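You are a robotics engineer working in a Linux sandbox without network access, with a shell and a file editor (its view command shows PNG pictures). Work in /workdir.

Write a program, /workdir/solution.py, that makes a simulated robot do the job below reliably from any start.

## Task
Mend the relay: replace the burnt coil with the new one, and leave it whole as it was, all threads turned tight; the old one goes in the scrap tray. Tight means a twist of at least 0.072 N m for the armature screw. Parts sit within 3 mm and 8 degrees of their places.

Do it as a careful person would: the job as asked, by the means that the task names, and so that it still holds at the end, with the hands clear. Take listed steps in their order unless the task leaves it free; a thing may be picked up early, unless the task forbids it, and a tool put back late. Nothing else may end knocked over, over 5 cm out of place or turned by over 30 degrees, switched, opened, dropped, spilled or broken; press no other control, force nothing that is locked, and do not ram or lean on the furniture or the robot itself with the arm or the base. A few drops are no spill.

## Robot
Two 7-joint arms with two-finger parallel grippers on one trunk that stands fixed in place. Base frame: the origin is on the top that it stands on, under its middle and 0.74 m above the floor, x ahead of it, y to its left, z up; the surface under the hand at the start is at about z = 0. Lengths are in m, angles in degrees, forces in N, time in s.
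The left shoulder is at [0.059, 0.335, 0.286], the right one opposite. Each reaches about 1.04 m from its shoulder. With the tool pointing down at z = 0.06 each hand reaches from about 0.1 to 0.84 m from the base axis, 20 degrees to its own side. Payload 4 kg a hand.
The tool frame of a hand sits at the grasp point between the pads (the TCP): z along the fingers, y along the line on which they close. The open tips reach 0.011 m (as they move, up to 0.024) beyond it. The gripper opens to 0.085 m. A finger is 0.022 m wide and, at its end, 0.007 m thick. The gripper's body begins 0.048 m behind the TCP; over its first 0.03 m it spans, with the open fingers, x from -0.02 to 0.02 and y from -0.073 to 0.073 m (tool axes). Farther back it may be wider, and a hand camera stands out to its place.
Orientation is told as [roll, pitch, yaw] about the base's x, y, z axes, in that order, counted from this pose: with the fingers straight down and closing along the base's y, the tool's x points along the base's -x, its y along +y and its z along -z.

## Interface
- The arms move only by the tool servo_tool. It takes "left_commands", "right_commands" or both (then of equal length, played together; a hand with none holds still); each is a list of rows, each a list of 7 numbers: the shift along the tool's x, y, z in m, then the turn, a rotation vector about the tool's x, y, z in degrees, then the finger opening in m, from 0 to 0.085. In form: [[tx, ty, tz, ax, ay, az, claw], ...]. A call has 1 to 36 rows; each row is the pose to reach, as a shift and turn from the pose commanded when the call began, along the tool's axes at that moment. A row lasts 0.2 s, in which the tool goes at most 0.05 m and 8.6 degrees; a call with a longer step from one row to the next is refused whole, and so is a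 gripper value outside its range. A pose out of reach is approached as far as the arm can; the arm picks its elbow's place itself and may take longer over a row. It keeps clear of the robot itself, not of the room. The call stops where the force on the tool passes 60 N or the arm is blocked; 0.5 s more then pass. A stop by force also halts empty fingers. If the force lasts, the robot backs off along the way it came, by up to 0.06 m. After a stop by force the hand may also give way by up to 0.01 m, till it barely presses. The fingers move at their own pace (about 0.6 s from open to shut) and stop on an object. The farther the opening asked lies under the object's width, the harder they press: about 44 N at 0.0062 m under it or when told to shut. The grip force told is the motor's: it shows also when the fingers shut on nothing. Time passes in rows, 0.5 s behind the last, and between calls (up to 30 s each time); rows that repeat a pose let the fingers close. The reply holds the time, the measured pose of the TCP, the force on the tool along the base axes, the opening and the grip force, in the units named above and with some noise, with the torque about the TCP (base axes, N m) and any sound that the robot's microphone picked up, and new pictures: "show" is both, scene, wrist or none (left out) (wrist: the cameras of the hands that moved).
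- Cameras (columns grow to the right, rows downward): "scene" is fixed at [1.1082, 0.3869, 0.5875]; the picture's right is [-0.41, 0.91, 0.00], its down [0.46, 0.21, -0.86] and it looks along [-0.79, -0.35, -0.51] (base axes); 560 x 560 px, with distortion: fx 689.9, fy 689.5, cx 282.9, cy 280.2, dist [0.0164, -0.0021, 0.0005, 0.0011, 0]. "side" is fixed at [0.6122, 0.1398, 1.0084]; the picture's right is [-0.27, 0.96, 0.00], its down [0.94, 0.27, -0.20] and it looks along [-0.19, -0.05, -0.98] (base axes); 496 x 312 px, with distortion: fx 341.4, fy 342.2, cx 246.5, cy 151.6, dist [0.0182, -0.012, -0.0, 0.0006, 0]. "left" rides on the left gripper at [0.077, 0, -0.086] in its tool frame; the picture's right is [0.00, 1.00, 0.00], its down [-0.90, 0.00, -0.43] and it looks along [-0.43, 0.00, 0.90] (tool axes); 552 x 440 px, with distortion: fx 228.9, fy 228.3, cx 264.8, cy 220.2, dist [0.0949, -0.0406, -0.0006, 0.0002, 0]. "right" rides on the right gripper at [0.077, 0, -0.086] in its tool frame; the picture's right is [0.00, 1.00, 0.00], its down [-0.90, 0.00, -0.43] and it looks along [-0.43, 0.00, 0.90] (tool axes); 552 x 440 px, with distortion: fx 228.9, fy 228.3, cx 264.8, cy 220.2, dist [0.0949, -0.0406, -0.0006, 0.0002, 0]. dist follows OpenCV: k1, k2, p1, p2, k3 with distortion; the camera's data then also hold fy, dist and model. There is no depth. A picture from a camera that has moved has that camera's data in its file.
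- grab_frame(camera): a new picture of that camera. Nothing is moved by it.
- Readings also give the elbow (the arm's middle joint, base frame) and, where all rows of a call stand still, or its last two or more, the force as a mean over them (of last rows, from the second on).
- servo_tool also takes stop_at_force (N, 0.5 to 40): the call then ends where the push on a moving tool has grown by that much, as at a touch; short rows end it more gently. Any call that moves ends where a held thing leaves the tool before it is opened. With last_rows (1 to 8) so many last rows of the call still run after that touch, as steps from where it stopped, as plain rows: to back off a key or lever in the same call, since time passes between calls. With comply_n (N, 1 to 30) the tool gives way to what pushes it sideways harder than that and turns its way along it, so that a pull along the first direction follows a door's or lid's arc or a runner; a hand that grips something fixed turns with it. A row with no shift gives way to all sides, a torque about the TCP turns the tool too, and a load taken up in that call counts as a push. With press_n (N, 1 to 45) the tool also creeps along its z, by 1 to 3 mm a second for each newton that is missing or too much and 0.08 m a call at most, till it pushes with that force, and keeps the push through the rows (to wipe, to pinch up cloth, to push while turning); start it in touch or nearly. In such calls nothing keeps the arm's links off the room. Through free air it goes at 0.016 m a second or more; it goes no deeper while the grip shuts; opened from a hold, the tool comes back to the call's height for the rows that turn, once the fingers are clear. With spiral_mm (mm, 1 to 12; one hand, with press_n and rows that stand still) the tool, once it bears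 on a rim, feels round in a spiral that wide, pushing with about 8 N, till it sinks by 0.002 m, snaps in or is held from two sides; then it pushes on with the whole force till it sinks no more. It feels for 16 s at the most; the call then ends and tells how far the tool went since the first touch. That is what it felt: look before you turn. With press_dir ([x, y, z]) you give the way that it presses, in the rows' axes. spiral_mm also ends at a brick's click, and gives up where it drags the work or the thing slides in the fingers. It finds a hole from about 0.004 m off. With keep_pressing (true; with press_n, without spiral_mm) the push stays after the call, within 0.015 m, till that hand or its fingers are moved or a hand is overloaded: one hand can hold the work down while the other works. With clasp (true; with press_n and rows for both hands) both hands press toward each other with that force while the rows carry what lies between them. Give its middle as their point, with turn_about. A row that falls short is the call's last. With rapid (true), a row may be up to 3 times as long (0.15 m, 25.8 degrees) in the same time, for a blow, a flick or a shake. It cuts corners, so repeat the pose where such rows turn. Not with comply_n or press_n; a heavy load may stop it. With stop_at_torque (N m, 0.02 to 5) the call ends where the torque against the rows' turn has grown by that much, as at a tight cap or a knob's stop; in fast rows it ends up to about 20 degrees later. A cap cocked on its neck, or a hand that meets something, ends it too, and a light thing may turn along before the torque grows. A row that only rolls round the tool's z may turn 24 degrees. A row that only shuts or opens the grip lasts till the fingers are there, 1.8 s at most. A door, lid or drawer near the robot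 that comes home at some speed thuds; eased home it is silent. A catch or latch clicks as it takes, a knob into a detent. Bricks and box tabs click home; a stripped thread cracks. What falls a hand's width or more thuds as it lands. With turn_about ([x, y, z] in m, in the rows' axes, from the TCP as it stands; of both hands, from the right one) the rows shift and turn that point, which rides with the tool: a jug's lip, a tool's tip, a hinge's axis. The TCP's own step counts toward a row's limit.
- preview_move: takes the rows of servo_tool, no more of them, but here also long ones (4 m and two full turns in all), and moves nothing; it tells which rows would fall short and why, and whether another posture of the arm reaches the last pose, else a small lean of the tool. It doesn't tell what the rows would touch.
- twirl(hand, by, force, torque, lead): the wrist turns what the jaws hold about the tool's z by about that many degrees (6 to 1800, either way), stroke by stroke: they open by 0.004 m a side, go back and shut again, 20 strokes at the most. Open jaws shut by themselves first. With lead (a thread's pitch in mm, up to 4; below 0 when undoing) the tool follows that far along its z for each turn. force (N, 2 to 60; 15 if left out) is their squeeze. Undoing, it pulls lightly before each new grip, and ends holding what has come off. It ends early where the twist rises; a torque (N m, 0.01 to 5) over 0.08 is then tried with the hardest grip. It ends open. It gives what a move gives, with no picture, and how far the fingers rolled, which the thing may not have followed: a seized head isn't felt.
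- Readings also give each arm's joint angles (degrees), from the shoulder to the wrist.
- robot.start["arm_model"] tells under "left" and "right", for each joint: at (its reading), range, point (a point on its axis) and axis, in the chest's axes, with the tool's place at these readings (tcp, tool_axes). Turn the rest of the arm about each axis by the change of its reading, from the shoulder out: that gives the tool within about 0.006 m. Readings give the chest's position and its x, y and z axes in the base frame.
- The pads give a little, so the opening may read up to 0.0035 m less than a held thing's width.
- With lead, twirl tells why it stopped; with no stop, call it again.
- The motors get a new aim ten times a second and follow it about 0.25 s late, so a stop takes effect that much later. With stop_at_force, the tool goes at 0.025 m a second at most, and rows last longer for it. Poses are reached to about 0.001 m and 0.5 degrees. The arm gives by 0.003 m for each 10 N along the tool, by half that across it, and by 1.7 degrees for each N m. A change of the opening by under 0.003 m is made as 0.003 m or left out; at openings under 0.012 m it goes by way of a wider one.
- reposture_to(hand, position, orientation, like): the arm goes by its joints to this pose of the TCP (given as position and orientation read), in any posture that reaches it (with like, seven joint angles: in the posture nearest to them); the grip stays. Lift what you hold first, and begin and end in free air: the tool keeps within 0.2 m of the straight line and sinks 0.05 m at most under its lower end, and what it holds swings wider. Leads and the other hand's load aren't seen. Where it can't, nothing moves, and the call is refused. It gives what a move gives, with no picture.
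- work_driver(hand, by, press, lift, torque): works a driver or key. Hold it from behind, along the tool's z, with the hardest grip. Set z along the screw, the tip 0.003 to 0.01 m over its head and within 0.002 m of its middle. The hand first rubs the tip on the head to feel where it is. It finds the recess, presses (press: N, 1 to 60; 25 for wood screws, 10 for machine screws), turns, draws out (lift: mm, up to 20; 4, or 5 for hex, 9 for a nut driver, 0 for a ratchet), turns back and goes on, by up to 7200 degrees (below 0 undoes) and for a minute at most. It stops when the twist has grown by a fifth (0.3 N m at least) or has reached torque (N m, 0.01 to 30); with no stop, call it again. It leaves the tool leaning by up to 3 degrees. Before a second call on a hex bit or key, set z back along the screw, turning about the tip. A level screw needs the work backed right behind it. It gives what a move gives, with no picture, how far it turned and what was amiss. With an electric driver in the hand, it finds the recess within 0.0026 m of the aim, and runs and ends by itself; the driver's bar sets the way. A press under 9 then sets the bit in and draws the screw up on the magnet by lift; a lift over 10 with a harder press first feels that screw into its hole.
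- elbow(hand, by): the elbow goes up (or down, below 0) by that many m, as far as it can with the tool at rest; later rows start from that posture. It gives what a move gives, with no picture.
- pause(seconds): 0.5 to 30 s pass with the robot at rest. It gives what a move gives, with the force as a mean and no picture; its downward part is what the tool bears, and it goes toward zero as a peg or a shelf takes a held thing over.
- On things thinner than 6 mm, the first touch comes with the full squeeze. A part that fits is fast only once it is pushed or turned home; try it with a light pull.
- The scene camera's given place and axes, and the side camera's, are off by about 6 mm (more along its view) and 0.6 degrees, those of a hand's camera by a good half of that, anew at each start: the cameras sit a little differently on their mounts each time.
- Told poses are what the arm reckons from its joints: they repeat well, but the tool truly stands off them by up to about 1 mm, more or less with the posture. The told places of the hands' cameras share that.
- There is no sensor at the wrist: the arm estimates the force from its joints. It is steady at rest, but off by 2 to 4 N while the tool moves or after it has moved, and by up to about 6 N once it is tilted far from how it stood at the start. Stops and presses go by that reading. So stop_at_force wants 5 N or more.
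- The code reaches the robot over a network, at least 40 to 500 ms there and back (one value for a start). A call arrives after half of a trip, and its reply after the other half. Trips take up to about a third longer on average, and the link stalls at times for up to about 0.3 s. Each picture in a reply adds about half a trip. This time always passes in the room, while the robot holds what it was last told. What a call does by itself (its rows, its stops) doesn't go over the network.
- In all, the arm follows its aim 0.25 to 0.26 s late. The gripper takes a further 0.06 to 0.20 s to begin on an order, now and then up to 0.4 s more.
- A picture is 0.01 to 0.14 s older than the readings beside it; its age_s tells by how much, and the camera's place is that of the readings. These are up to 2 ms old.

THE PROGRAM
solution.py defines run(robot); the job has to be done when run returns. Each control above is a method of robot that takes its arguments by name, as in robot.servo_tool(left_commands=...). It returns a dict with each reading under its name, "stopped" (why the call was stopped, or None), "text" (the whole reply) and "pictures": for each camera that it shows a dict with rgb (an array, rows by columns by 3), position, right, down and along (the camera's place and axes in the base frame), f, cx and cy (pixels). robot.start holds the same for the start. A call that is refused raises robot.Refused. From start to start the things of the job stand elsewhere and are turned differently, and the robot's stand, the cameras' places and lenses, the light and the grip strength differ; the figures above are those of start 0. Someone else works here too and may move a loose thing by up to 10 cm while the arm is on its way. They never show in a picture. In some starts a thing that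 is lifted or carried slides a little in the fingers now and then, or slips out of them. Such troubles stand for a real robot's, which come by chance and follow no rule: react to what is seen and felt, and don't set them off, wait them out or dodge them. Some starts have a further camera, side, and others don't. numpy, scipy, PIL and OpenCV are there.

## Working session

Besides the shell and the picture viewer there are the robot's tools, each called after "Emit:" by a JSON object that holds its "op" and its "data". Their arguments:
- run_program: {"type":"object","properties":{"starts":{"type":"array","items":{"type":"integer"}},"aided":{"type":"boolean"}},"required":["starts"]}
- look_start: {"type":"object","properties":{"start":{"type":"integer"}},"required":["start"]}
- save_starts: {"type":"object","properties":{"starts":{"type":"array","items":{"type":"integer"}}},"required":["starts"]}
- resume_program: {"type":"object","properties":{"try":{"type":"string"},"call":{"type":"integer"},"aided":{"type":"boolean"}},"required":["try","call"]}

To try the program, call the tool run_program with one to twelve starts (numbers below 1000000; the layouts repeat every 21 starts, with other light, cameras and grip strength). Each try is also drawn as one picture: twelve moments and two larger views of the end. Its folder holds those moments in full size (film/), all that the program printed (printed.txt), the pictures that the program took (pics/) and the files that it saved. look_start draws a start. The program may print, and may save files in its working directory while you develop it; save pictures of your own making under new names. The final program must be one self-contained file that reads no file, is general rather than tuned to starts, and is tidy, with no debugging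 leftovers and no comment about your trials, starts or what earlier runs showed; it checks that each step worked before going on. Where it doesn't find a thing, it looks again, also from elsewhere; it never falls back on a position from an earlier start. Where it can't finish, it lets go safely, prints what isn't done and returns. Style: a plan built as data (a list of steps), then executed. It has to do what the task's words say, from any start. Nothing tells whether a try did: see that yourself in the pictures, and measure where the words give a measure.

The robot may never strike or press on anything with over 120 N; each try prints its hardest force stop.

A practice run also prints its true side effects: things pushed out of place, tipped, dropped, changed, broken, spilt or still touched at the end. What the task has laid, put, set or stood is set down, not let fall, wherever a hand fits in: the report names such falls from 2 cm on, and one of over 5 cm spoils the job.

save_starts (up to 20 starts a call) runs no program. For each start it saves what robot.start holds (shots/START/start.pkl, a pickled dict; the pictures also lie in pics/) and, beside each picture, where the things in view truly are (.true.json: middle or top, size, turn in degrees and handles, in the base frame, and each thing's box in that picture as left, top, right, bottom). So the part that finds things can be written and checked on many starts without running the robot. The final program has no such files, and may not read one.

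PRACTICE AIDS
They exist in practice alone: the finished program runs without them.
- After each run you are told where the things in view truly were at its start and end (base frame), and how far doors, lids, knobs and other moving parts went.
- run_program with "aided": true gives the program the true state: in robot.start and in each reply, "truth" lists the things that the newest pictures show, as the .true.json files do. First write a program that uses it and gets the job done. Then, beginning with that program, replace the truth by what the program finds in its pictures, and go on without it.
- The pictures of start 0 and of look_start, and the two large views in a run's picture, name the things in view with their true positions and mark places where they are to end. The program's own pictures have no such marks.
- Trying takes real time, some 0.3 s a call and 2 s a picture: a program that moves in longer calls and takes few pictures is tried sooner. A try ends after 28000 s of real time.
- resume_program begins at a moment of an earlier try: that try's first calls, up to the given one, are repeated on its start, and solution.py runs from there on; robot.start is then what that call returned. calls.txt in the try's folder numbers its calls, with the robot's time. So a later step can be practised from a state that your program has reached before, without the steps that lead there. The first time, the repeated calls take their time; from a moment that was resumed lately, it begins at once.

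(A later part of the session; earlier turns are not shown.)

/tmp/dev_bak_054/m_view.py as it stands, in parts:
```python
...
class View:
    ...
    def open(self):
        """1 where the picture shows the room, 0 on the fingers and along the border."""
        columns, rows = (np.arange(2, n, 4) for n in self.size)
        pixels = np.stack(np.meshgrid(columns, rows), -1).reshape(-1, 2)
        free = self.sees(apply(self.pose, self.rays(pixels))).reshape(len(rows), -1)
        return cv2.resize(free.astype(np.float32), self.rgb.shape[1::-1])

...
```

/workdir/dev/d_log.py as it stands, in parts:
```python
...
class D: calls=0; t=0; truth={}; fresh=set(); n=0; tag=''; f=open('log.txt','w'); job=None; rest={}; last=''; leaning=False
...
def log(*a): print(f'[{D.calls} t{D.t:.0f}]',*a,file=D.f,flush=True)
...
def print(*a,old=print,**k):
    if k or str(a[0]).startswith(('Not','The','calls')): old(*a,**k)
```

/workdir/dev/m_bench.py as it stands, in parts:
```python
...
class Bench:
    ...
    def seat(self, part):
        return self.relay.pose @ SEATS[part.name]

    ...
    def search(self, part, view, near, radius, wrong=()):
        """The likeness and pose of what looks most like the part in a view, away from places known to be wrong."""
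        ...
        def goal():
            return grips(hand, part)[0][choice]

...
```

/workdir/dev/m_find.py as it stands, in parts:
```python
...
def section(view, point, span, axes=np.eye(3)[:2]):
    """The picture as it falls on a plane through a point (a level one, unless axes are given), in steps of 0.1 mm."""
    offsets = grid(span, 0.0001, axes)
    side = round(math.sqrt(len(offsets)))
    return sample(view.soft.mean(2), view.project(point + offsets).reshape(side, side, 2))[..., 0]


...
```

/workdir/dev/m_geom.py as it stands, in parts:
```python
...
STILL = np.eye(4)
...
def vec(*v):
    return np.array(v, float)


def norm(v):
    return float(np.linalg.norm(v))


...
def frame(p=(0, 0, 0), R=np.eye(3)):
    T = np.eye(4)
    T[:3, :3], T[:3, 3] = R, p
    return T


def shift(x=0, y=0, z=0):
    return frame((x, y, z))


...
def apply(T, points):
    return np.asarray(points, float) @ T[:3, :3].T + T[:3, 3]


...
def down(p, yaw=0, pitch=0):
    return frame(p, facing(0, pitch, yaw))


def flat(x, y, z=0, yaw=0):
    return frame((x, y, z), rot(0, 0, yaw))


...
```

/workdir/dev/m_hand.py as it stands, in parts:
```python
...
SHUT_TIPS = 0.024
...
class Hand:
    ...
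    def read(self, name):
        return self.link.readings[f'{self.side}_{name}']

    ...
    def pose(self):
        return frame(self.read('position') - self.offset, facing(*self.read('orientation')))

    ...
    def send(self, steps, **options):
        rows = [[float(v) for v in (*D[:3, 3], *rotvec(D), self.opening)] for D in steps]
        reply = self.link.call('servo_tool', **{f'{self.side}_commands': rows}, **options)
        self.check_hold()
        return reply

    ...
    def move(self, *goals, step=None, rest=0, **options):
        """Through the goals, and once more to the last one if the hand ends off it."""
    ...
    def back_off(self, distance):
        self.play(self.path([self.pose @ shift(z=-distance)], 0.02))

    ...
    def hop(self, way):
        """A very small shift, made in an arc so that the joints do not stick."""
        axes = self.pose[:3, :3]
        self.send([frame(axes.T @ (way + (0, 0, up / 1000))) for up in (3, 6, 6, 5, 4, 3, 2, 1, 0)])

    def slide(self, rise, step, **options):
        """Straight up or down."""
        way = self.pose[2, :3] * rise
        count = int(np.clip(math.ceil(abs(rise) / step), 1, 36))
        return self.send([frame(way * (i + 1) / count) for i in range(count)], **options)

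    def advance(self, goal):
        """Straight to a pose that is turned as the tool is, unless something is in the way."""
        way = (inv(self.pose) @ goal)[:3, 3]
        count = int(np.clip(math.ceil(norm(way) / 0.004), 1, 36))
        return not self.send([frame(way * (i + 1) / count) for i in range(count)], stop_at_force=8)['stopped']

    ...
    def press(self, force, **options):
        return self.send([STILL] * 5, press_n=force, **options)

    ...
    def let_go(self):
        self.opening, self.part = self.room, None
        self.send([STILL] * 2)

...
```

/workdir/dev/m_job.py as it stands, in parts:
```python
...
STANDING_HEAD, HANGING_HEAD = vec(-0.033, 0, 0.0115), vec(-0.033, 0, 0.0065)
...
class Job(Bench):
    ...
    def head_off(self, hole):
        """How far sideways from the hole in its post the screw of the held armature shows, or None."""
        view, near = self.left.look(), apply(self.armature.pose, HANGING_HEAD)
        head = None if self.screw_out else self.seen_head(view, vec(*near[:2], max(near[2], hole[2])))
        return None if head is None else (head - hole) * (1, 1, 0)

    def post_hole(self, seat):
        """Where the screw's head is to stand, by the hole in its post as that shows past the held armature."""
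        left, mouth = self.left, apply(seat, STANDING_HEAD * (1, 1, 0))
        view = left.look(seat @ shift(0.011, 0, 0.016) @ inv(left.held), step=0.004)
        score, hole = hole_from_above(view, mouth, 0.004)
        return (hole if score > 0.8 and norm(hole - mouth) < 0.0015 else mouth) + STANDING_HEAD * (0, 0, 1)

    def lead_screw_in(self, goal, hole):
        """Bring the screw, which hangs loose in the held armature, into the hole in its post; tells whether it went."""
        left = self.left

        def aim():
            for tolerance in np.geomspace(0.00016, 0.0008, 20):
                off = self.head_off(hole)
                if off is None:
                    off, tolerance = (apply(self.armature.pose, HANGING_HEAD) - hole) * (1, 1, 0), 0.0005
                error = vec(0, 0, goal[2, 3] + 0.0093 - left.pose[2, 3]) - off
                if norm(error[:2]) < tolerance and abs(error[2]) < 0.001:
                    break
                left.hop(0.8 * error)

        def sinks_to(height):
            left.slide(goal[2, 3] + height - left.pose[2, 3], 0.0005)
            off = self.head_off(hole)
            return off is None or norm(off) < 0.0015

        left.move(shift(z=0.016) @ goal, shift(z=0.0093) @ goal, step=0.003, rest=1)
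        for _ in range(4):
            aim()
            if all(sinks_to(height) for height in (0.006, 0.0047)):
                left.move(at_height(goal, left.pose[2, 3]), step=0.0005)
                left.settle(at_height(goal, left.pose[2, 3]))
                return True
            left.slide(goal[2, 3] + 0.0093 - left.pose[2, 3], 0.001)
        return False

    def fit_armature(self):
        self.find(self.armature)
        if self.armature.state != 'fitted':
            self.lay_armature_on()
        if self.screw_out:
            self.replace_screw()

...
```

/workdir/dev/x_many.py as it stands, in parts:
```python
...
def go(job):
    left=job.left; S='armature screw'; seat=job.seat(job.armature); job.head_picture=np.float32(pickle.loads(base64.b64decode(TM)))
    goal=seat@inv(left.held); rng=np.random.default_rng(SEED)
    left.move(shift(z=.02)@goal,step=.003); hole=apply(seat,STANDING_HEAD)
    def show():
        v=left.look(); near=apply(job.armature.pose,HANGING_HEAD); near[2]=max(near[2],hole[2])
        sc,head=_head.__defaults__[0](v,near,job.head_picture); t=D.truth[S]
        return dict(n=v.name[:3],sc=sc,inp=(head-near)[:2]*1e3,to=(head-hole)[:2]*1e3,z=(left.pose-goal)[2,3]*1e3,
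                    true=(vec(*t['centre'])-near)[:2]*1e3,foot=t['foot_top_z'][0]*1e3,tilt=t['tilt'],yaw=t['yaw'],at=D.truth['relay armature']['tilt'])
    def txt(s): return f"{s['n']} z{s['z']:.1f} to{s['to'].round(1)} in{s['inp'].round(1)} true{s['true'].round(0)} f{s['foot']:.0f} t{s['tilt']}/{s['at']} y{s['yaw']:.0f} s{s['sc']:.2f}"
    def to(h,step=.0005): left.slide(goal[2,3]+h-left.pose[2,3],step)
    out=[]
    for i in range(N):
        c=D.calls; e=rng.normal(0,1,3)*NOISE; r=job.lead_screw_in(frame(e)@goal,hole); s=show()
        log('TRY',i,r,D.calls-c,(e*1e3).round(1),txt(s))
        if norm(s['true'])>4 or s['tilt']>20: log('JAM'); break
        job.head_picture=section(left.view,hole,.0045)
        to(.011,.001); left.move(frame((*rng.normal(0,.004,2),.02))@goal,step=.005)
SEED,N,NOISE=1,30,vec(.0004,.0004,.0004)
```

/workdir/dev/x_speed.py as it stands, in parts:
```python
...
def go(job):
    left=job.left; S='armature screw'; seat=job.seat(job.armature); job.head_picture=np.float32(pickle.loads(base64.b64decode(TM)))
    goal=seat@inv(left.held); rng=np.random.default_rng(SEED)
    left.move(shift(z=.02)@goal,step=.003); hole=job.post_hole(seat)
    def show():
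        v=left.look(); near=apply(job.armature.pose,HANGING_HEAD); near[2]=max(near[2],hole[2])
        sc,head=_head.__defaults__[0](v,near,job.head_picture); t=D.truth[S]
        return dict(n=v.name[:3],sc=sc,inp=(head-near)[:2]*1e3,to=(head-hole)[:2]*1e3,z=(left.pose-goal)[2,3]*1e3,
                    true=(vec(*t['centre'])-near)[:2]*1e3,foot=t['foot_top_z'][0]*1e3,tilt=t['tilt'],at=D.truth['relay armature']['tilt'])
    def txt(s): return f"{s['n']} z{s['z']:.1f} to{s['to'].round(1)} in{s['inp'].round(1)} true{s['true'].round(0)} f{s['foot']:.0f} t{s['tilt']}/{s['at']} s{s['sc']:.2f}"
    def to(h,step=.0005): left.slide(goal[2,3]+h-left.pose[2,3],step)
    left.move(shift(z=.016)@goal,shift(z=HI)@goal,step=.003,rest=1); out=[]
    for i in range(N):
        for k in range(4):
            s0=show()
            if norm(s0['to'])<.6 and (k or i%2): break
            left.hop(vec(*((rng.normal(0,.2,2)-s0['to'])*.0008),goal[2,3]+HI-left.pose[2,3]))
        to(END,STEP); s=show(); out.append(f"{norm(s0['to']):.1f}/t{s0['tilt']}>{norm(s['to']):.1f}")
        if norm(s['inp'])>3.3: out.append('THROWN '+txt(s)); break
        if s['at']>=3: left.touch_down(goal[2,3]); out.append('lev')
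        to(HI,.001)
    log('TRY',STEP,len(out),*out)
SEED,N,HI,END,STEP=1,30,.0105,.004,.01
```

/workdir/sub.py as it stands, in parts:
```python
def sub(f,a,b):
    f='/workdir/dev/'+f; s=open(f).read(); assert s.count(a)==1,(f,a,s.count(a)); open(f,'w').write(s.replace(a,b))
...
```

```bash
cd /workdir; cat > /tmp/ent.py <<'E'
import re,sys,glob,numpy as np
for f in sorted(glob.glob(f'/workdir/runs/{sys.argv[1]}/log.txt')):
  prev=None; n=0
  for l in open(f):
    m=re.search(r'head (\d+)_head_off (\S+) off \[(.*?)\] to hole \[(.*?)\](?:.*\] (\d+)$)?',l)
    if m:
        to=np.array(m[4].split(),float); inp=np.array(m[3].split(),float); n+=1
        if prev is not None and prev[0][2]>3 and to[2]<2.9: print(f.split('/')[-2],n-1,'aim',prev[0][:2].round(1),'t',prev[2],'->',to.round(1),'kick %.1f'%np.linalg.norm(inp-prev[1]),m[2]); n=0
        prev=to,inp,m[5]
    if 'JAM' in l: print(l)
E
python /tmp/ent.py '065_*'
```

```text
065_start98 2 aim [ 0.2 -0.2] t 0 -> [-0.2 -0.2  0.6] kick 0.2 0.77
065_start98 6 aim [ 0.3 -0.1] t 1 -> [-0.   0.1  1. ] kick 0.4 0.89
065_start98 6 aim [ 0.2 -0.2] t 1 -> [-0.  -0.1  0.9] kick 0.2 0.69
065_start98 8 aim [0.1 0. ] t 2 -> [0.2 0.2 1.5] kick 0.3 0.63
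065_start98 4 aim [-0.  -0.1] t 2 -> [-0.9 -0.1  1.6] kick 0.9 0.61
065_start98 4 aim [-0.  0.] t 2 -> [-0.3 -0.2  1.9] kick 0.4 0.34
[111 t974] JAM
```

```bash
cd /workdir; cut -c1-140 runs/065_*/log.txt | grep -v "AT \|INHAND" | grep "TRY\|lower"; tail -24 runs/065_*/log.txt | cut -c1-140
```

```text
[13 t823]  lower armature 0.6 [509.3  69.1] q [ 28.  40.  -3.  88.   3.  52. 148.] err [ 0.84 -0.97  1.15] yaw -0.0 tilt 0/0
[14 t824] TRY 0 True 11 009 z0.9 to[-0.1  0.2] in[0.  0.3] true[-1.  1.] f76 t0/1 y-110 s0.83
[32 t854]  lower armature 1.3 [509.3  69.1] q [ 27.  40.  -5.  88.   4.  52. 147.] err [ 0.91 -0.9   1.82] yaw 0.0 tilt 0/1
[33 t856] TRY 1 True 17 017 z1.3 to[-0.   0.2] in[ 0.2 -0.1] true[-1.  1.] f76 t0/1 y-110 s0.81
[52 t885]  lower armature 1.6 [509.5  68.7] q [ 27.  40.  -6.  88.   5.  52. 146.] err [ 2.11 -0.3   1.12] yaw 0.0 tilt 0/2
[53 t886] TRY 2 True 18 025 z1.6 to[0.4 0.2] in[0.2 0.7] true[-1.  1.] f76 t0/2 y-91 s0.70
[75 t921]  lower armature 1.9 [509.4  69. ] q [ 26.  40.  -7.  88.   6.  52. 145.] err [ 2.01 -1.    1.42] yaw 0.0 tilt 0/2
[76 t922] TRY 3 True 21 035 z1.9 to[ 0.1 -0.1] in[0.  0.1] true[-1.  1.] f76 t0/2 y-91 s0.68
[91 t945]  lower armature 2.1 [509.9  69.7] q [ 25.  40.  -8.  88.   6.  52. 145.] err [ 2.54 -0.3   1.61] yaw 0.0 tilt 0/2
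[92 t946] TRY 4 True 14 041 z2.3 to[-0.3  0. ] in[-0.8 -0.5] true[-1.  0.] f76 t0/2 y-56 s0.61
[110 t973]  lower armature 4.2 [510.   69.4] q [ 25.  40.  -8.  88.   8.  52. 144.] err [ 2.81 -0.53  0.66] yaw 0.0 tilt 1/3
[111 t974] TRY 5 True 17 047 z4.4 to[-6.   0.5] in[-6.8  0.3] true[-8.  1.] f77 t1/3 y-54 s0.57
[63 t903]  head 029_head_off 0.62 off [0.  0.3] to hole [-0.1   0.15  4.31] true [-0.84  0.74] [0.079, 0.092] 2
[65 t906]  head 030_head_off 0.63 off [0.  0.3] to hole [ 0.5  -0.55  4.21] true [ 0.16 -0.26] [0.079, 0.092] 2
[67 t910]  head 031_head_off 0.62 off [0.  0.3] to hole [-0.13  0.15  4.37] true [-0.84  0.74] [0.079, 0.092] 2
[69 t913]  head 032_head_off 0.62 off [0.  0.3] to hole [0.1  0.05 4.11] true [-0.84  0.74] [0.079, 0.092] 2
[71 t916]  head 033_head_off 0.63 off [0.  0.6] to hole [0.2  0.25 1.51] true [-0.84  0.74] [0.076, 0.089] 0
[73 t918]  head 034_head_off 0.64 off [0.3 0.8] to hole [0.3  0.15 0.  ] true [-0.84  0.74] [0.076, 0.089] 0
[75 t921]  lower armature 1.9 [509.4  69. ] q [ 26.  40.  -7.  88.   6.  52. 145.] err [ 2.01 -1.    1.42] yaw 0.0 tilt 0/2
[76 t922] TRY 3 True 21 035 z1.9 to[ 0.1 -0.1] in[0.  0.1] true[-1.  1.] f76 t0/2 y-91 s0.68
[80 t929]  head 036_head_off 0.74 off [-0.2 -0.5] to hole [ 0.4  -1.06  4.11] true [ 0.16 -0.26] [0.078, 0.092] 2
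[82 t932]  head 037_head_off 0.75 off [-0.2 -0.5] to hole [-0.2  -0.06  4.51] true [-0.84  0.74] [0.079, 0.092] 2
[84 t936]  head 038_head_off 0.75 off [-0.2 -0.5] to hole [-0.   -0.06  4.01] true [0.16 0.74] [0.078, 0.092] 2
[86 t938]  head 039_head_off 0.61 off [-1.1 -0.7] to hole [-0.9  -0.06  1.61] true [-0.84  0.74] [0.076, 0.089] 0
[88 t941]  head 040_head_off 0.59 off [-0.5  0. ] to hole [-0.17 -0.06  0.  ] true [-0.84  0.74] [0.076, 0.089] 0
[91 t945]  lower armature 2.1 [509.9  69.7] q [ 25.  40.  -8.  88.   6.  52. 145.] err [ 2.54 -0.3   1.61] yaw 0.0 tilt 0/2
[92 t946] TRY 4 True 14 041 z2.3 to[-0.3  0. ] in[-0.8 -0.5] true[-1.  0.] f76 t0/2 y-56 s0.61
[96 t952]  head 042_head_off 0.65 off [-1.  -0.5] to hole [-0.8  -0.26  3.91] true [-0.84  0.74] [0.078, 0.092] 2
[98 t956]  head 043_head_off 0.64 off [-1.  -0.5] to hole [ 0.2  -0.46  4.61] true [ 0.16 -0.26] [0.079, 0.092] 2
[100 t959]  head 044_head_off 0.64 off [-1.  -0.5] to hole [-0.    0.04  4.21] true [0.16 0.74] [0.078, 0.092] 2
[102 t962]  head 045_head_off 0.34 off [-1.4 -0.6] to hole [-0.27 -0.16  1.93] true [-6.84  1.74] [0.077, 0.09] 2
[104 t964]  head 046_head_off 0.38 off [-7.   0.3] to hole [-5.53  0.74  1.44] true [-6.84  0.74] [0.077, 0.09] 2
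[105 t966] SLIDE relay armature left [10.2   0.48 20.15] belief [ 6.43  0.   18.97] yaw 180.0 tilt 0 z 0.09
[110 t973]  lower armature 4.2 [510.   69.4] q [ 25.  40.  -8.  88.   8.  52. 144.] err [ 2.81 -0.53  0.66] yaw 0.0 tilt 1/3
[111 t974] TRY 5 True 17 047 z4.4 to[-6.   0.5] in[-6.8  0.3] true[-8.  1.] f77 t1/3 y-54 s0.57
[111 t974] JAM
```

```bash
cd /workdir; mkdir -p /tmp/aimv; cp dev/m_job.py dev/m_find.py dev/d_log.py /tmp/aimv/; cp /tmp/slidev/* dev/; cat > /tmp/e5.py <<'E'
from sub import *
s=open('/workdir/dev/m_job.py').read()
a=s.index("    def lead_screw_in("); b=s.index("    def fit_armature(self):")
s=s[:a]+'''    def lead_screw_in(self, goal, hole):
        """Bring the screw, which hangs loose in the held armature, into the hole in its post; tells whether it went.

        Its tip is stood beside the hole, which lifts its head off the armature, and drawn across till it drops in.
        """
        left, high, low = self.left, shift(z=0.012) @ goal, shift(z=0.0042) @ goal
        for way in np.array([(0, 1, 0), (1, 0, 0), (0, -1, 0)]):
            left.move(high, step=0.003)
            off = self.head_off(hole)
            middle = np.zeros(3) if off is None else -0.6 * off
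            left.move(frame(middle + 0.005 * way) @ high, frame(middle + 0.005 * way) @ low, step=0.0012, rest=1)
            across = middle - 0.0005 * way
            for _ in range(3):
                left.move(frame(across) @ low, low, step=0.0006, rest=1)
                off = self.head_off(hole)
                if off is None or norm(off) < 0.0015:
                    return True
                across = -0.0017 * off / norm(off)
            left.slide(0.007, 0.001)
        return False

'''+s[b:]
open('/workdir/dev/m_job.py','w').write(s)
sub('x_many.py',"        job.head_picture=section(left.view,hole,.0045)","        if s['tilt']<1 and s['foot']<76.5: job.head_picture=section(left.view,hole,.0045)")
sub('x_many.py',"SEED,N,NOISE=1,30","SEED,N,NOISE=2,30")
E
./py /tmp/e5.py; ./mkx 054/98 343 x_many.py
```

```text
2316 solution.py
smoke ok
```

Emit:
{"op": "resume_program", "data": {"try": "054_start98", "call": 343, "aided": true}}

```text
start 98: the program ran to its end; ended at 960 s after 79 calls; force stops 0; side effects: relay armature is still touched; picture: runs/066_start98/film.png
truly, at the start (base frame, m): coil middle [0.624, 0.076, 0.021], turned 51.0 degrees; relay armature middle [0.502, 0.07, 0.084], turned 180.0 degrees; armature screw middle [0.475, 0.07, 0.077], turned 180.0 degrees; relay cover middle [0.5, 0.07, 0.06], turned 180.0 degrees; burnt coil middle [0.506, 0.07, 0.053], turned 180.0 degrees; scrap tray top [0.288, -0.022, 0.004], turned -164.0 degrees; leaflet middle [0.458, -0.235, 0.133], turned -175.0 degrees; scrap tray middle [0.288, -0.022, 0.015], turned -164.0 degrees
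truly, at the end (base frame, m): coil middle [0.506, 0.07, 0.053], turned -1.0 degrees; relay armature middle [0.501, 0.065, 0.089], turned -180.0 degrees; armature screw middle [0.475, 0.07, 0.082], turned -94.0 degrees; relay cover middle [0.619, 0.269, 0.036], turned 180.0 degrees; burnt coil middle [0.303, -0.019, 0.025], turned -164.0 degrees; scrap tray top [0.288, -0.023, 0.004], turned -164.0 degrees; scrap tray middle [0.288, -0.023, 0.015], turned -164.0 degrees; kitting board middle [0.78, 0.03, 0.008], turned 180.0 degrees; leaflet middle [0.458, -0.235, 0.133], turned -175.0 degrees; cross screwdriver middle [0.155, 0.168, 0.015], turned 24.0 degrees
calls 79 time 960.4
```

```bash
cd /workdir; grep "TRY\|  |\|JAM\|SCREW\| head .* [0-9][0-9]$" runs/066_*/log.txt | cut -d']' -f2-
```

```text
 TRY 0 True 6 [ 0.1 -0.2 -0.2] 006 z2.6 to[ 0. -0.] in[ 0.3 -0.4] true[-1.  0.] f76 t0/0 y-113 s0.87
 TRY 1 True 6 [ 0.5 -0.1  0.3] 009 z4.2 to[0.2 0. ] in[-0.4 -0.4] true[-1.  0.] f76 t0/1 y-107 s0.86
 TRY 2 True 6 [ 0.4 -0.1 -0.1] 012 z2.8 to[-0.1  0. ] in[-0.5 -0.2] true[-1.  1.] f76 t0/1 y-108 s0.88
 TRY 3 True 8 [-0.   0.2 -0.2] 016 z2.0 to[ 0.2 -0.1] in[0.3 0.4] true[-1.  1.] f76 t0/1 y-108 s0.87
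 TRY 4 True 6 [0.3 0.1 0.1] 019 z4.1 to[-0.2 -0. ] in[-0.7  0.1] true[-1.  1.] f76 t0/0 y-109 s0.80
 TRY 5 True 8 [ 0.3  0.8 -0.7] 023 z0.3 to[-0.1  0.3] in[0.2 0.6] true[-1.  1.] f76 t0/0 y-106 s0.86
 TRY 6 True 26 [0.3 0.1 0.4] 034 z4.9 to[0.2 0.5] in[1.1 5. ] true[0. 5.] f76 t1/1 y-94 s0.81
 JAM
```

```bash
cd /workdir; cut -c1-140 runs/066_*/log.txt | grep -v "AT \|INHAND"; tail -32 runs/066_*/calls.txt | cut -c1-200 | head -16
```

```text
[3 t808]  head 004_head_off 0.73 off [0.4 0.2] to hole [ 0.66 -0.18  6.7 ] true [0.16 0.74] [0.082, 0.095] 1
[6 t817]  head 005_head_off 0.87 off [ 0.3 -0.4] to hole [ 0.03 -0.02  0.  ] true [-0.84  0.74] [0.076, 0.089] 0
[7 t818] TRY 0 True 6 [ 0.1 -0.2 -0.2] 006 z2.6 to[ 0. -0.] in[ 0.3 -0.4] true[-1.  0.] f76 t0/0 y-113 s0.87
[11 t824]  head 007_head_off 0.94 off [ 0.6 -0.5] to hole [ 1.27 -0.29  6.87] true [ 0.16 -0.26] [0.082, 0.096] 1
[14 t833]  head 008_head_off 0.89 off [-0.3 -0.4] to hole [0.33 0.01 0.  ] true [-0.84  0.74] [0.076, 0.089] 0
[15 t834] TRY 1 True 6 [ 0.5 -0.1  0.3] 009 z4.2 to[0.2 0. ] in[-0.4 -0.4] true[-1.  0.] f76 t0/1 y-107 s0.86
[19 t839]  head 010_head_off 0.85 off [-1.   0.3] to hole [-0.1   0.24  6.59] true [-0.84  0.74] [0.082, 0.096] 1
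[22 t848]  head 011_head_off 0.88 off [-0.5 -0.2] to hole [-0.1   0.01  0.  ] true [-0.84  0.74] [0.076, 0.089] 0
[23 t849] TRY 2 True 6 [ 0.4 -0.1 -0.1] 012 z2.8 to[-0.1  0. ] in[-0.5 -0.2] true[-1.  1.] f76 t0/1 y-108 s0.88
[27 t855]  head 013_head_off 0.88 off [-0.3 -0.4] to hole [ 0.03 -0.25  6.83] true [-0.84  0.74] [0.082, 0.095] 0
[30 t863]  head 014_head_off 0.89 off [0.  0.4] to hole [0.36 2.11 0.  ] true [-0.84  3.74] [0.077, 0.091] 6
[32 t867]  head 015_head_off 0.86 off [0.3 0.4] to hole [ 0.16 -0.1   0.  ] true [-0.84  0.74] [0.076, 0.089] 0
[33 t868] TRY 3 True 8 [-0.   0.2 -0.2] 016 z2.0 to[ 0.2 -0.1] in[0.3 0.4] true[-1.  1.] f76 t0/1 y-108 s0.87
[37 t874]  head 017_head_off 0.88 off [0.4 0.9] to hole [1.03 0.98 6.95] true [0.16 1.74] [0.083, 0.096] 1
[40 t882]  head 018_head_off 0.75 off [-0.7  0.2] to hole [-0.17  0.07  0.  ] true [-0.84  0.74] [0.076, 0.089] 0
[41 t884] TRY 4 True 6 [0.3 0.1 0.1] 019 z4.1 to[-0.2 -0. ] in[-0.7  0.1] true[-1.  1.] f76 t0/0 y-109 s0.80
[45 t889]  head 020_head_off 0.89 off [ 0.1 -0.8] to hole [0.57 0.35 6.04] true [-0.84  0.74] [0.082, 0.095] 1
[48 t898]  head 021_head_off 0.87 off [-0.1  0.5] to hole [0.5  2.44 0.01] true [-0.84  3.74] [0.076, 0.091] 7
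[50 t902]  head 022_head_off 0.86 off [0.2 0.6] to hole [-0.1   0.28  0.  ] true [-0.84  0.74] [0.076, 0.089] 0
[51 t903] TRY 5 True 8 [ 0.3  0.8 -0.7] 023 z0.3 to[-0.1  0.3] in[0.2 0.6] true[-1.  1.] f76 t0/0 y-106 s0.86
[55 t910]  head 024_head_off 0.86 off [0.3 0.3] to hole [0.63 0.46 7.83] true [0.16 1.74] [0.084, 0.097] 1
[58 t918]  head 025_head_off 0.85 off [1.8 4.6] to hole [1.56 4.62 0.  ] true [0.16 5.74] [0.077, 0.09] 0
[60 t922]  head 026_head_off 0.85 off [1.7 5. ] to hole [3.07 5.44 0.  ] true [1.16 5.74] [0.077, 0.09] 0
[62 t925]  head 027_head_off 0.82 off [1.7 5.3] to hole [1.83 4.76 0.  ] true [0.16 5.74] [0.077, 0.09] 0
[65 t929]  head 028_head_off 0.83 off [1.2 5.6] to hole [1.4  5.46 8.09] true [0.16 5.74] [0.084, 0.097] 1
[68 t939]  head 029_head_off 0.81 off [2.4 5.6] to hole [2.33 5.95 0.  ] true [0.16 6.74] [0.077, 0.091] 6
[70 t942]  head 030_head_off 0.82 off [2.5 5.5] to hole [3.53 5.06 0.  ] true [1.16 5.74] [0.078, 0.092] 6
[72 t946]  head 031_head_off 0.83 off [2.6 5.4] to hole [2.83 4.86 0.  ] true [0.16 5.74] [0.078, 0.092] 6
[75 t950]  head 032_head_off 0.87 off [2.8 5.3] to hole [2.64 5.12 7.8 ] true [0.16 5.74] [0.086, 0.1] 6
[78 t959]  head 033_head_off 0.81 off [1.1 5. ] to hole [0.24 0.58 0.03] true [-0.84  0.74] [0.076, 0.089] 1
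[79 t960] TRY 6 True 26 [0.3 0.1 0.4] 034 z4.9 to[0.2 0.5] in[1.1 5. ] true[0. 5.] f76 t1/1 y-94 s0.81
[79 t960] JAM
391 897.6 s servo_tool
392 900.6 s servo_tool
393 901.6 s servo_tool
394 902.6 s servo_tool
395 905.4 s servo_tool
396 906.8 s servo_tool
397 908.7 s servo_tool
398 909.6 s servo_tool
399 913.2 s servo_tool
400 917.0 s servo_tool
401 918.0 s servo_tool
402 920.6 s servo_tool
403 921.5 s servo_tool
404 924.4 s servo_tool
405 925.3 s servo_tool
406 927.3 s servo_tool
```

```bash
cd /workdir; cp dev/m_job.py dev/m_find.py dev/d_log.py /tmp/slidev/; cp /tmp/aimv/* dev/; python - <<'E'
s=open('dev/x_speed.py').read()
a=s.index("SEED,N,HI")
open('dev/x_press.py','w').write(s[:a]+'''    for k in range(10):
        left.slide(-.0015,.0005); s=show(); log('  |',txt(s),np.round(left.read('wrist_force')))
        if abs(left.read('wrist_force')[2])>35: break
    to(.0045,.001); log('  | up',txt(show()))
'''+s[a:])
E
./mkx 054/98 343 x_press.py
```

```text
2338 solution.py
smoke ok
```

Emit:
{"op": "resume_program", "data": {"try": "054_start98", "call": 343, "aided": true}}

```text
start 98: the program ran to its end; ended at 870 s after 50 calls; force stops 0; side effects: relay armature is still touched; picture: runs/067_start98/film.png
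truly, at the start (base frame, m): coil middle [0.624, 0.076, 0.021], turned 51.0 degrees; relay armature middle [0.502, 0.07, 0.084], turned 180.0 degrees; armature screw middle [0.475, 0.07, 0.077], turned 180.0 degrees; relay cover middle [0.5, 0.07, 0.06], turned 180.0 degrees; burnt coil middle [0.506, 0.07, 0.053], turned 180.0 degrees; scrap tray top [0.288, -0.022, 0.004], turned -164.0 degrees; leaflet middle [0.458, -0.235, 0.133], turned -175.0 degrees; scrap tray middle [0.288, -0.022, 0.015], turned -164.0 degrees
truly, at the end (base frame, m): coil middle [0.506, 0.07, 0.053], turned -1.0 degrees; relay armature middle [0.497, 0.072, 0.087], turned 179.0 degrees; armature screw middle [0.474, 0.07, 0.084], turned -121.0 degrees; relay cover middle [0.619, 0.269, 0.036], turned 180.0 degrees; burnt coil middle [0.303, -0.019, 0.025], turned -164.0 degrees; scrap tray top [0.288, -0.023, 0.004], turned -164.0 degrees; scrap tray middle [0.288, -0.023, 0.015], turned -164.0 degrees; kitting board middle [0.78, 0.03, 0.008], turned 180.0 degrees; leaflet middle [0.458, -0.235, 0.133], turned -175.0 degrees; cross screwdriver middle [0.155, 0.168, 0.015], turned 24.0 degrees
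calls 50 time 869.7
```

```bash
cd /workdir; grep "TRY\|  |\|JAM\|SCREW\|SLIDE" runs/067_*/log.txt | cut -d']' -f2-
```

```text
 SCREW [0.475, 0.069, 0.083] tilt 27
 SCREW [0.477, 0.065, 0.089] tilt 1
 TRY 0.01 5 0.3/t1>0.2 0.6/t0>0.3 0.2/t0>3.3 0.6/t1>0.6 THROWN 017 z4.9 to[0.6 0. ] in[ 4.5 -2.9] true[ 3. -2.] f77 t1/1 s0.72
   | 018 z4.8 to[ 0.6 -0. ] in[ 4.5 -2.9] true[ 3. -2.] f77 t1/1 s0.75 [3. 1. 5.]
   | 019 z4.7 to[ 0.6 -0.1] in[ 4.4 -2.9] true[ 3. -2.] f77 t2/1 s0.75 [3. 1. 7.]
   | 020 z4.5 to[ 0.6 -0.3] in[ 4.4 -2.9] true[ 3. -2.] f76 t2/2 s0.75 [ 2.  1. 10.]
   | 021 z3.9 to[ 0.5 -0.4] in[ 4.4 -2.8] true[ 3. -2.] f76 t2/2 s0.76 [ 2.  2. 12.]
   | 022 z3.0 to[ 0.6 -0.4] in[ 4.5 -2.7] true[ 3. -2.] f76 t4/4 s0.77 [ 1.  2. 13.]
   | 023 z2.2 to[ 0.4 -0.6] in[ 4.7 -2.9] true[ 3. -2.] f77 t5/5 s0.73 [-1.  2. 15.]
   | 024 z2.1 to[ 0.5 -0.5] in[ 4.8 -2.8] true[ 3. -3.] f77 t5/5 s0.74 [-1.  2. 16.]
   | 025 z2.1 to[ 0.5 -0.5] in[ 4.8 -2.7] true[ 3. -3.] f77 t5/5 s0.76 [-2.  3. 19.]
   | 026 z2.1 to[ 0.6 -0.4] in[ 4.9 -2.6] true[ 3. -3.] f77 t5/5 s0.75 [-3.  3. 21.]
   | 027 z2.0 to[ 0.7 -0.5] in[ 5.  -2.7] true[ 3. -3.] f77 t6/5 s0.78 [-4.  4. 25.]
   | up 028 z2.0 to[ 1.3 -0.6] in[ 5.  -2.6] true[ 3. -2.] f77 t6/5 s0.67
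```

```bash
cd /workdir; tail -3 runs/067_*/calls.txt; grep -n "TRY" runs/067_*/log.txt | cut -c1-30; python - <<'E'
s=open('dev/x_speed.py').read()
a=s.index("    left.move(shift(z=.016)@goal,shift(z=HI)")
open('dev/x_press2.py','w').write(s[:a].replace("left.move(shift(z=.02)@goal,step=.003); hole=job.post_hole(seat)","hole=apply(seat,STANDING_HEAD)")+'''    log('TRY',txt(show()))
    for f in (15,25,35,45,45):
        left.send([STILL]*12,press_n=f,keep_pressing=False); s=show(); log('  |',txt(s),np.round(left.read('wrist_force')))
    to(.0045,.001); log('  | up',txt(show()))
SEED=1
''')
E
FROM=054/98 ./mkx 067/98 28 x_press2.py
```

```text
391 867.5 s servo_tool
392 868.7 s servo_tool
393 869.7 s servo_tool
13:[28 t846] TRY 0.01 5 0.3/t1
2338 solution.py
smoke ok
```

Emit:
{"op": "resume_program", "data": {"try": "067_start98", "call": 371, "aided": true}}

```text
start 98: the program ran to its end; ended at 870 s after 13 calls; force stops 0; side effects: relay coil is still touched; relay armature is still touched; picture: runs/068_start98/film.png
truly, at the start (base frame, m): coil middle [0.624, 0.076, 0.021], turned 51.0 degrees; relay armature middle [0.502, 0.07, 0.084], turned 180.0 degrees; armature screw middle [0.475, 0.07, 0.077], turned 180.0 degrees; relay cover middle [0.5, 0.07, 0.06], turned 180.0 degrees; burnt coil middle [0.506, 0.07, 0.053], turned 180.0 degrees; scrap tray top [0.288, -0.022, 0.004], turned -164.0 degrees; leaflet middle [0.458, -0.235, 0.133], turned -175.0 degrees; scrap tray middle [0.288, -0.022, 0.015], turned -164.0 degrees
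truly, at the end (base frame, m): coil middle [0.506, 0.07, 0.053], turned -1.0 degrees; relay armature middle [0.498, 0.071, 0.089], turned 180.0 degrees; armature screw middle [0.475, 0.07, 0.082], turned -99.0 degrees; relay cover middle [0.619, 0.269, 0.036], turned 180.0 degrees; burnt coil middle [0.303, -0.019, 0.025], turned -164.0 degrees; scrap tray top [0.288, -0.023, 0.004], turned -164.0 degrees; scrap tray middle [0.288, -0.023, 0.015], turned -164.0 degrees; kitting board middle [0.78, 0.03, 0.008], turned 180.0 degrees; leaflet middle [0.458, -0.235, 0.133], turned -175.0 degrees; cross screwdriver middle [0.155, 0.168, 0.015], turned 24.0 degrees
calls 13 time 870.3
```

```bash
cd /workdir; grep "TRY\|  |\|JAM\|SCREW\|SLIDE\|STOP" runs/068_*/log.txt | cut -d']' -f2-
```

```text
 TRY 004 z4.7 to[0.8 0.2] in[ 4.4 -2.9] true[ 3. -2.] f77 t1/1 s0.74
   | 005 z2.6 to[ 0.5 -0.3] in[ 4.7 -2.9] true[ 3. -2.] f76 t5/5 s0.75 [ 0.  2. 14.]
   | 006 z2.3 to[ 0.6 -0.5] in[ 4.8 -2.8] true[ 3. -3.] f76 t5/5 s0.75 [-4.  3. 23.]
 SLIDE relay armature left [ 7.4   0.71 17.56] belief [ 6.43  0.   18.97] yaw 179.0 tilt 5 z 0.087
   | 007 z1.1 to[ 0.5 -0.4] in[ 4.4 -2.6] true[ 3. -2.] f76 t5/5 s0.72 [-7.  2. 31.]
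 SLIDE relay armature left [ 9.65  0.5  10.26] belief [ 6.43  0.   18.97] yaw 180.0 tilt 1 z 0.088
   | 008 z-5.1 to[-0.  -0.2] in[ 1.5 -1.5] true[ 1. -1.] f76 t0/2 s0.77 [-7.  3. 34.]
   | 009 z-5.2 to[ 0.1 -0.2] in[ 1.5 -1.5] true[ 1. -1.] f76 t0/2 s0.73 [-12.   6.  45.]
   | up 010 z-5.2 to[ 0.3 -0.3] in[ 1.6 -1.5] true[ 0. -0.] f76 t1/1 s0.75
```

```bash
cd /workdir; cat > dev/x_press3.py <<'E'
def go(job):
    left=job.left; seat=job.seat(job.armature); S='armature screw'; A='relay armature'
    def show(tag):
        left.send([STILL]*2,show='both'); log('TRY',tag,*[(D.truth[n]['centre'],D.truth[n]['tilt'],D.truth[n]['foot_top_z']) for n in(S,A)],np.round(left.read('wrist_force')),round(left.pose[2,3]*1e3,1))
    show('held'); left.press(10); pose=job.armature.pose.copy(); left.let_go(); left.back_off(.05); show('free')
    left.opening=0; touch=pose@down((-.02,0,.003+SHUT_TIPS),90)
    left.move(shift(z=.03)@touch,rest=4); left.advance(shift(z=-.003)@touch); show('touch')
    for f in (25,45,45):
        left.send([STILL]*12,press_n=f,keep_pressing=True); show(f)
    for k in range(3): left.slide(-.001,.0005); show('more')
    left.slide(.04,.003); show('up')
E
FROM=054/98 ./mkx 067/98 28 x_press3.py
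```

```text
2338 solution.py
smoke ok
```

Emit:
{"op": "resume_program", "data": {"try": "067_start98", "call": 371, "aided": true}}

```text
start 98: the program ran to its end; ended at 883 s after 22 calls; force stops 0; side effects: none; picture: runs/069_start98/film.png
truly, at the start (base frame, m): coil middle [0.624, 0.076, 0.021], turned 51.0 degrees; relay armature middle [0.502, 0.07, 0.084], turned 180.0 degrees; armature screw middle [0.475, 0.07, 0.077], turned 180.0 degrees; relay cover middle [0.5, 0.07, 0.06], turned 180.0 degrees; burnt coil middle [0.506, 0.07, 0.053], turned 180.0 degrees; scrap tray top [0.288, -0.022, 0.004], turned -164.0 degrees; leaflet middle [0.458, -0.235, 0.133], turned -175.0 degrees; scrap tray middle [0.288, -0.022, 0.015], turned -164.0 degrees
truly, at the end (base frame, m): coil middle [0.506, 0.07, 0.053], turned -1.0 degrees; relay armature middle [0.502, 0.07, 0.084], turned -179.0 degrees; armature screw middle [0.475, 0.07, 0.082], turned -118.0 degrees; relay cover middle [0.619, 0.269, 0.036], turned 180.0 degrees; burnt coil middle [0.303, -0.019, 0.025], turned -164.0 degrees; scrap tray top [0.288, -0.023, 0.004], turned -164.0 degrees; scrap tray middle [0.288, -0.023, 0.015], turned -164.0 degrees; leaflet middle [0.458, -0.235, 0.133], turned -175.0 degrees; kitting board middle [0.78, 0.03, 0.008], turned 180.0 degrees; cross screwdriver middle [0.155, 0.168, 0.015], turned 24.0 degrees
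calls 22 time 883.0
```

```bash
cd /workdir; grep "TRY\|  |\|JAM\|SCREW\|SLIDE\|STOP" runs/069_*/log.txt | cut -d']' -f2-
```

```text
 TRY held ([0.475, 0.07, 0.083], 1, [0.077, 0.09]) ([0.498, 0.073, 0.088], 1, [0.081, 0.095]) [4. 0. 1.] 108.2
 TRY free ([0.475, 0.07, 0.082], 0, [0.076, 0.089]) ([0.502, 0.07, 0.084], 0, [0.077, 0.09]) [ 1. -2. -1.] 153.0
 TRY touch ([0.475, 0.07, 0.082], 0, [0.076, 0.089]) ([0.502, 0.07, 0.084], 0, [0.077, 0.09]) [ 3.  1. -0.] 108.2
 TRY 25 ([0.475, 0.07, 0.082], 0, [0.076, 0.089]) ([0.502, 0.07, 0.084], 0, [0.077, 0.09]) [-5.  4. 24.] 107.9
 TRY 45 ([0.475, 0.07, 0.082], 0, [0.076, 0.089]) ([0.502, 0.07, 0.084], 0, [0.077, 0.09]) [-12.   8.  44.] 107.8
 TRY 45 ([0.475, 0.07, 0.082], 0, [0.076, 0.089]) ([0.502, 0.07, 0.084], 0, [0.077, 0.09]) [-13.   8.  46.] 107.8
 TRY more ([0.475, 0.07, 0.082], 0, [0.076, 0.089]) ([0.502, 0.07, 0.084], 0, [0.077, 0.09]) [-13.   8.  48.] 107.8
 TRY more ([0.475, 0.07, 0.082], 0, [0.076, 0.089]) ([0.502, 0.07, 0.084], 0, [0.077, 0.09]) [-14.   9.  50.] 107.8
 TRY more ([0.475, 0.07, 0.082], 0, [0.076, 0.089]) ([0.503, 0.07, 0.084], 0, [0.077, 0.09]) [-14.   9.  51.] 107.8
 TRY up ([0.475, 0.07, 0.082], 0, [0.076, 0.089]) ([0.502, 0.07, 0.084], 0, [0.077, 0.09]) [ 1. -1. -1.] 119.7
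```

```bash
cd /workdir; python - <<'E'
s=open('dev/x_speed.py').read()
a=s.index("    left.move(shift(z=.016)@goal,shift(z=HI)")
open('dev/x_free.py','w').write(s[:a].replace("left.move(shift(z=.02)@goal,step=.003); hole=job.post_hole(seat)","hole=apply(seat,STANDING_HEAD)")+'''    A='relay armature'
    def both(tag):
        left.send([STILL]*2,show='both'); log('TRY',tag,*[(D.truth[n]['centre'],D.truth[n]['tilt'],D.truth[n]['foot_top_z'][0]) for n in(S,A)],np.round(left.read('wrist_force')),round(left.pose[2,3]*1e3,1))
    log('TRY',txt(show())); to(.012,.001)
    for k in range(5):
        s=show(); off=s['to'] if s['sc']>.6 and abs(s['inp']).max()<6.8 else (vec(*D.truth[S]['centre'])[:2]-(.475,.07))*1e3
        if norm(off)<.4: break
        left.hop(vec(*(-off*.0009),goal[2,3]+.011-left.pose[2,3]))
    to(.006); log('TRY',txt(show())); left.press(10); log('TRY',txt(show()))
    pose=job.armature.pose.copy(); left.let_go(); both('open'); left.back_off(.05); both('free')
    if D.truth[A]['centre'][2]<.085: return
    c=vec(*D.truth[A]['centre']); pose=flat(c[0],c[1],c[2]-.007,D.truth[A]['yaw']+180)@shift(.006)
    left.opening=0; touch=pose@down((-.02,0,.005+SHUT_TIPS),90)
    left.move(shift(z=.03)@touch,rest=4); left.advance(shift(z=-.003)@touch); both('touch')
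    for f in (25,45,45):
        left.send([STILL]*12,press_n=f,keep_pressing=True); both(f)
    for k in range(2): left.slide(-.002,.0005); both('more')
    left.slide(.05,.003); both('up')
SEED=1
''')
E
for r in 057 058 060 062 065 066; do echo $r $(tail -1 runs/${r}_*/calls.txt); done; FROM=054/98 ./mkx 062/98 7 x_free.py
```

```text
057 349 812.8 s servo_tool
058 439 906.9 s servo_tool
060 573 1149.2 s servo_tool
062 351 816.1 s servo_tool
065 454 973.8 s servo_tool
066 422 960.4 s servo_tool
2338 solution.py
smoke ok
```

Emit:
{"op": "resume_program", "data": {"try": "062_start98", "call": 350, "aided": true}}

```text
start 98: the program ran to its end; ended at 838 s after 15 calls; force stops 0; side effects: none; picture: runs/070_start98/film.png
truly, at the start (base frame, m): coil middle [0.624, 0.076, 0.021], turned 51.0 degrees; relay armature middle [0.502, 0.07, 0.084], turned 180.0 degrees; armature screw middle [0.475, 0.07, 0.077], turned 180.0 degrees; relay cover middle [0.5, 0.07, 0.06], turned 180.0 degrees; burnt coil middle [0.506, 0.07, 0.053], turned 180.0 degrees; scrap tray top [0.288, -0.022, 0.004], turned -164.0 degrees; leaflet middle [0.458, -0.235, 0.133], turned -175.0 degrees; scrap tray middle [0.288, -0.022, 0.015], turned -164.0 degrees
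truly, at the end (base frame, m): coil middle [0.506, 0.07, 0.053], turned -1.0 degrees; relay armature middle [0.502, 0.071, 0.084], turned -178.0 degrees; armature screw middle [0.475, 0.07, 0.082], turned -110.0 degrees; relay cover middle [0.619, 0.269, 0.036], turned 180.0 degrees; burnt coil middle [0.303, -0.019, 0.025], turned -164.0 degrees; scrap tray top [0.288, -0.023, 0.004], turned -164.0 degrees; scrap tray middle [0.288, -0.023, 0.015], turned -164.0 degrees; kitting board middle [0.78, 0.03, 0.008], turned 180.0 degrees; leaflet middle [0.458, -0.235, 0.133], turned -175.0 degrees; cross screwdriver middle [0.155, 0.168, 0.015], turned 24.0 degrees
calls 15 time 837.6
```

Emit:
{"op": "resume_program", "data": {"try": "057_start98", "call": 348, "aided": true}}

```text
start 98: the program ran to its end; ended at 860 s after 28 calls; force stops 0; side effects: none; picture: runs/071_start98/film.png
truly, at the start (base frame, m): coil middle [0.624, 0.076, 0.021], turned 51.0 degrees; relay armature middle [0.502, 0.07, 0.084], turned 180.0 degrees; armature screw middle [0.475, 0.07, 0.077], turned 180.0 degrees; relay cover middle [0.5, 0.07, 0.06], turned 180.0 degrees; burnt coil middle [0.506, 0.07, 0.053], turned 180.0 degrees; scrap tray top [0.288, -0.022, 0.004], turned -164.0 degrees; leaflet middle [0.458, -0.235, 0.133], turned -175.0 degrees; scrap tray middle [0.288, -0.022, 0.015], turned -164.0 degrees
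truly, at the end (base frame, m): coil middle [0.506, 0.07, 0.053], turned -1.0 degrees; relay armature middle [0.507, 0.066, 0.087], turned 172.0 degrees; armature screw middle [0.475, 0.07, 0.082], turned -104.0 degrees; relay cover middle [0.619, 0.269, 0.036], turned 180.0 degrees; burnt coil middle [0.303, -0.019, 0.025], turned -164.0 degrees; scrap tray top [0.288, -0.023, 0.004], turned -164.0 degrees; scrap tray middle [0.288, -0.023, 0.015], turned -164.0 degrees; leaflet middle [0.458, -0.235, 0.133], turned -175.0 degrees; kitting board middle [0.78, 0.03, 0.008], turned 180.0 degrees; cross screwdriver middle [0.155, 0.168, 0.015], turned 24.0 degrees
calls 28 time 860.1
```

Emit:
{"op": "resume_program", "data": {"try": "066_start98", "call": 401, "aided": true}}

```text
start 98: the program ran to its end; ended at 970 s after 30 calls; force stops 0; side effects: none; picture: runs/072_start98/film.png
truly, at the start (base frame, m): coil middle [0.624, 0.076, 0.021], turned 51.0 degrees; relay armature middle [0.502, 0.07, 0.084], turned 180.0 degrees; armature screw middle [0.475, 0.07, 0.077], turned 180.0 degrees; relay cover middle [0.5, 0.07, 0.06], turned 180.0 degrees; burnt coil middle [0.506, 0.07, 0.053], turned 180.0 degrees; scrap tray top [0.288, -0.022, 0.004], turned -164.0 degrees; leaflet middle [0.458, -0.235, 0.133], turned -175.0 degrees; scrap tray middle [0.288, -0.022, 0.015], turned -164.0 degrees
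truly, at the end (base frame, m): coil middle [0.506, 0.07, 0.053], turned -1.0 degrees; relay armature middle [0.502, 0.064, 0.087], turned 180.0 degrees; armature screw middle [0.474, 0.07, 0.083], turned -95.0 degrees; relay cover middle [0.619, 0.269, 0.036], turned 180.0 degrees; burnt coil middle [0.303, -0.019, 0.025], turned -164.0 degrees; scrap tray top [0.288, -0.023, 0.004], turned -164.0 degrees; scrap tray middle [0.288, -0.023, 0.015], turned -164.0 degrees; leaflet middle [0.458, -0.235, 0.133], turned -175.0 degrees; kitting board middle [0.78, 0.03, 0.008], turned 180.0 degrees; cross screwdriver middle [0.155, 0.168, 0.015], turned 24.0 degrees
calls 30 time 970.3
```

```bash
cd /workdir; for r in 070 071 072; do echo $r; grep "TRY\|  |\|JAM\|SCREW\|SLIDE\|STOP" runs/${r}_*/log.txt | cut -d']' -f2-; done
```

```text
070
 TRY 004 z3.6 to[ 1.1 -5.5] in[ 1.4 -5.7] true[-1. -5.] f77 t5/5 s0.79
 TRY 008 z6.5 to[0.2 0.2] in[ 2.3 -5.8] true[-1. -5.] f80 t6/6 s0.81
 TRY 009 z3.1 to[ 0.4 -0.2] in[ 1.8 -5.8] true[-0. -5.] f76 t6/5 s0.83
 TRY open ([0.475, 0.07, 0.083], 2, 0.077) ([0.499, 0.076, 0.085], 9, 0.076) [-1. -0.  2.] 106.6
 TRY free ([0.475, 0.07, 0.082], 0, 0.076) ([0.502, 0.071, 0.084], 0, 0.077) [-0.  1. -1.] 151.8
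071
 TRY 004 z6.1 to[-4.2 -1.1] in[-4.4 -0.8] true[-5.  0.] f77 t1/1 s0.70
 TRY 007 z6.0 to[-0.2  0. ] in[-4.5 -0.8] true[-5. -0.] f77 t1/1 s0.69
 TRY 008 z4.5 to[ 0.1 -0.1] in[-4.6 -0.7] true[-6.  0.] f76 t0/2 s0.75
 TRY open ([0.475, 0.07, 0.082], 0, 0.076) ([0.507, 0.07, 0.087], 5, 0.078) [-0. -0.  1.] 108.0
 TRY free ([0.475, 0.07, 0.082], 0, 0.076) ([0.507, 0.07, 0.087], 5, 0.078) [ 1. -2. -1.] 152.4
 TRY touch ([0.475, 0.07, 0.082], 0, 0.076) ([0.506, 0.067, 0.088], 1, 0.08) [ 2. -1.  3.] 112.8
 TRY 25 ([0.475, 0.07, 0.082], 0, 0.076) ([0.506, 0.066, 0.088], 2, 0.08) [-6.  2. 24.] 112.2
 TRY 45 ([0.475, 0.07, 0.082], 0, 0.076) ([0.506, 0.066, 0.087], 2, 0.079) [-12.   6.  45.] 111.8
 TRY 45 ([0.475, 0.07, 0.082], 0, 0.076) ([0.506, 0.065, 0.087], 2, 0.079) [-13.   5.  46.] 111.8
 TRY more ([0.475, 0.07, 0.082], 0, 0.076) ([0.506, 0.065, 0.087], 2, 0.079) [-14.   6.  48.] 111.8
 TRY more ([0.475, 0.07, 0.082], 0, 0.076) ([0.506, 0.065, 0.087], 3, 0.079) [-15.   6.  53.] 111.7
 TRY up ([0.475, 0.07, 0.082], 0, 0.076) ([0.507, 0.066, 0.087], 5, 0.078) [-2.  0. -0.] 133.0
072
 TRY 004 z3.8 to[1.8 5. ] in[1.7 4.9] true[0. 6.] f77 t0/0 s0.69
 TRY 008 z5.4 to[0.1 0.1] in[0.9 5.5] true[-0.  6.] f76 t0/0 s0.60
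 TRY 009 z4.9 to[0.3 0.3] in[0.8 5.5] true[-0.  6.] f76 t0/0 s0.60
 TRY open ([0.474, 0.07, 0.083], 6, 0.076) ([0.501, 0.065, 0.087], 5, 0.077) [-2. -0. -1.] 108.6
 TRY free ([0.474, 0.07, 0.083], 6, 0.076) ([0.501, 0.065, 0.087], 5, 0.077) [-1. -1. -1.] 152.8
 TRY touch ([0.474, 0.07, 0.083], 6, 0.076) ([0.501, 0.065, 0.087], 5, 0.077) [-0.  1.  2.] 112.2
 TRY 25 ([0.475, 0.069, 0.083], 5, 0.076) ([0.501, 0.064, 0.087], 5, 0.077) [-8.  5. 25.] 111.6
 TRY 45 ([0.475, 0.07, 0.083], 5, 0.076) ([0.502, 0.064, 0.086], 5, 0.077) [-15.   9.  46.] 111.3
 TRY 45 ([0.475, 0.07, 0.083], 5, 0.076) ([0.502, 0.064, 0.086], 5, 0.077) [-13.   8.  44.] 111.0
 TRY more ([0.475, 0.07, 0.083], 5, 0.076) ([0.502, 0.064, 0.086], 5, 0.077) [-15.   8.  47.] 111.0
 TRY more ([0.475, 0.07, 0.083], 5, 0.076) ([0.502, 0.064, 0.086], 5, 0.077) [-15.  10.  51.] 110.8
 TRY up ([0.474, 0.07, 0.083], 5, 0.076) ([0.502, 0.064, 0.087], 5, 0.077) [-1. -0. -1.] 133.4
```

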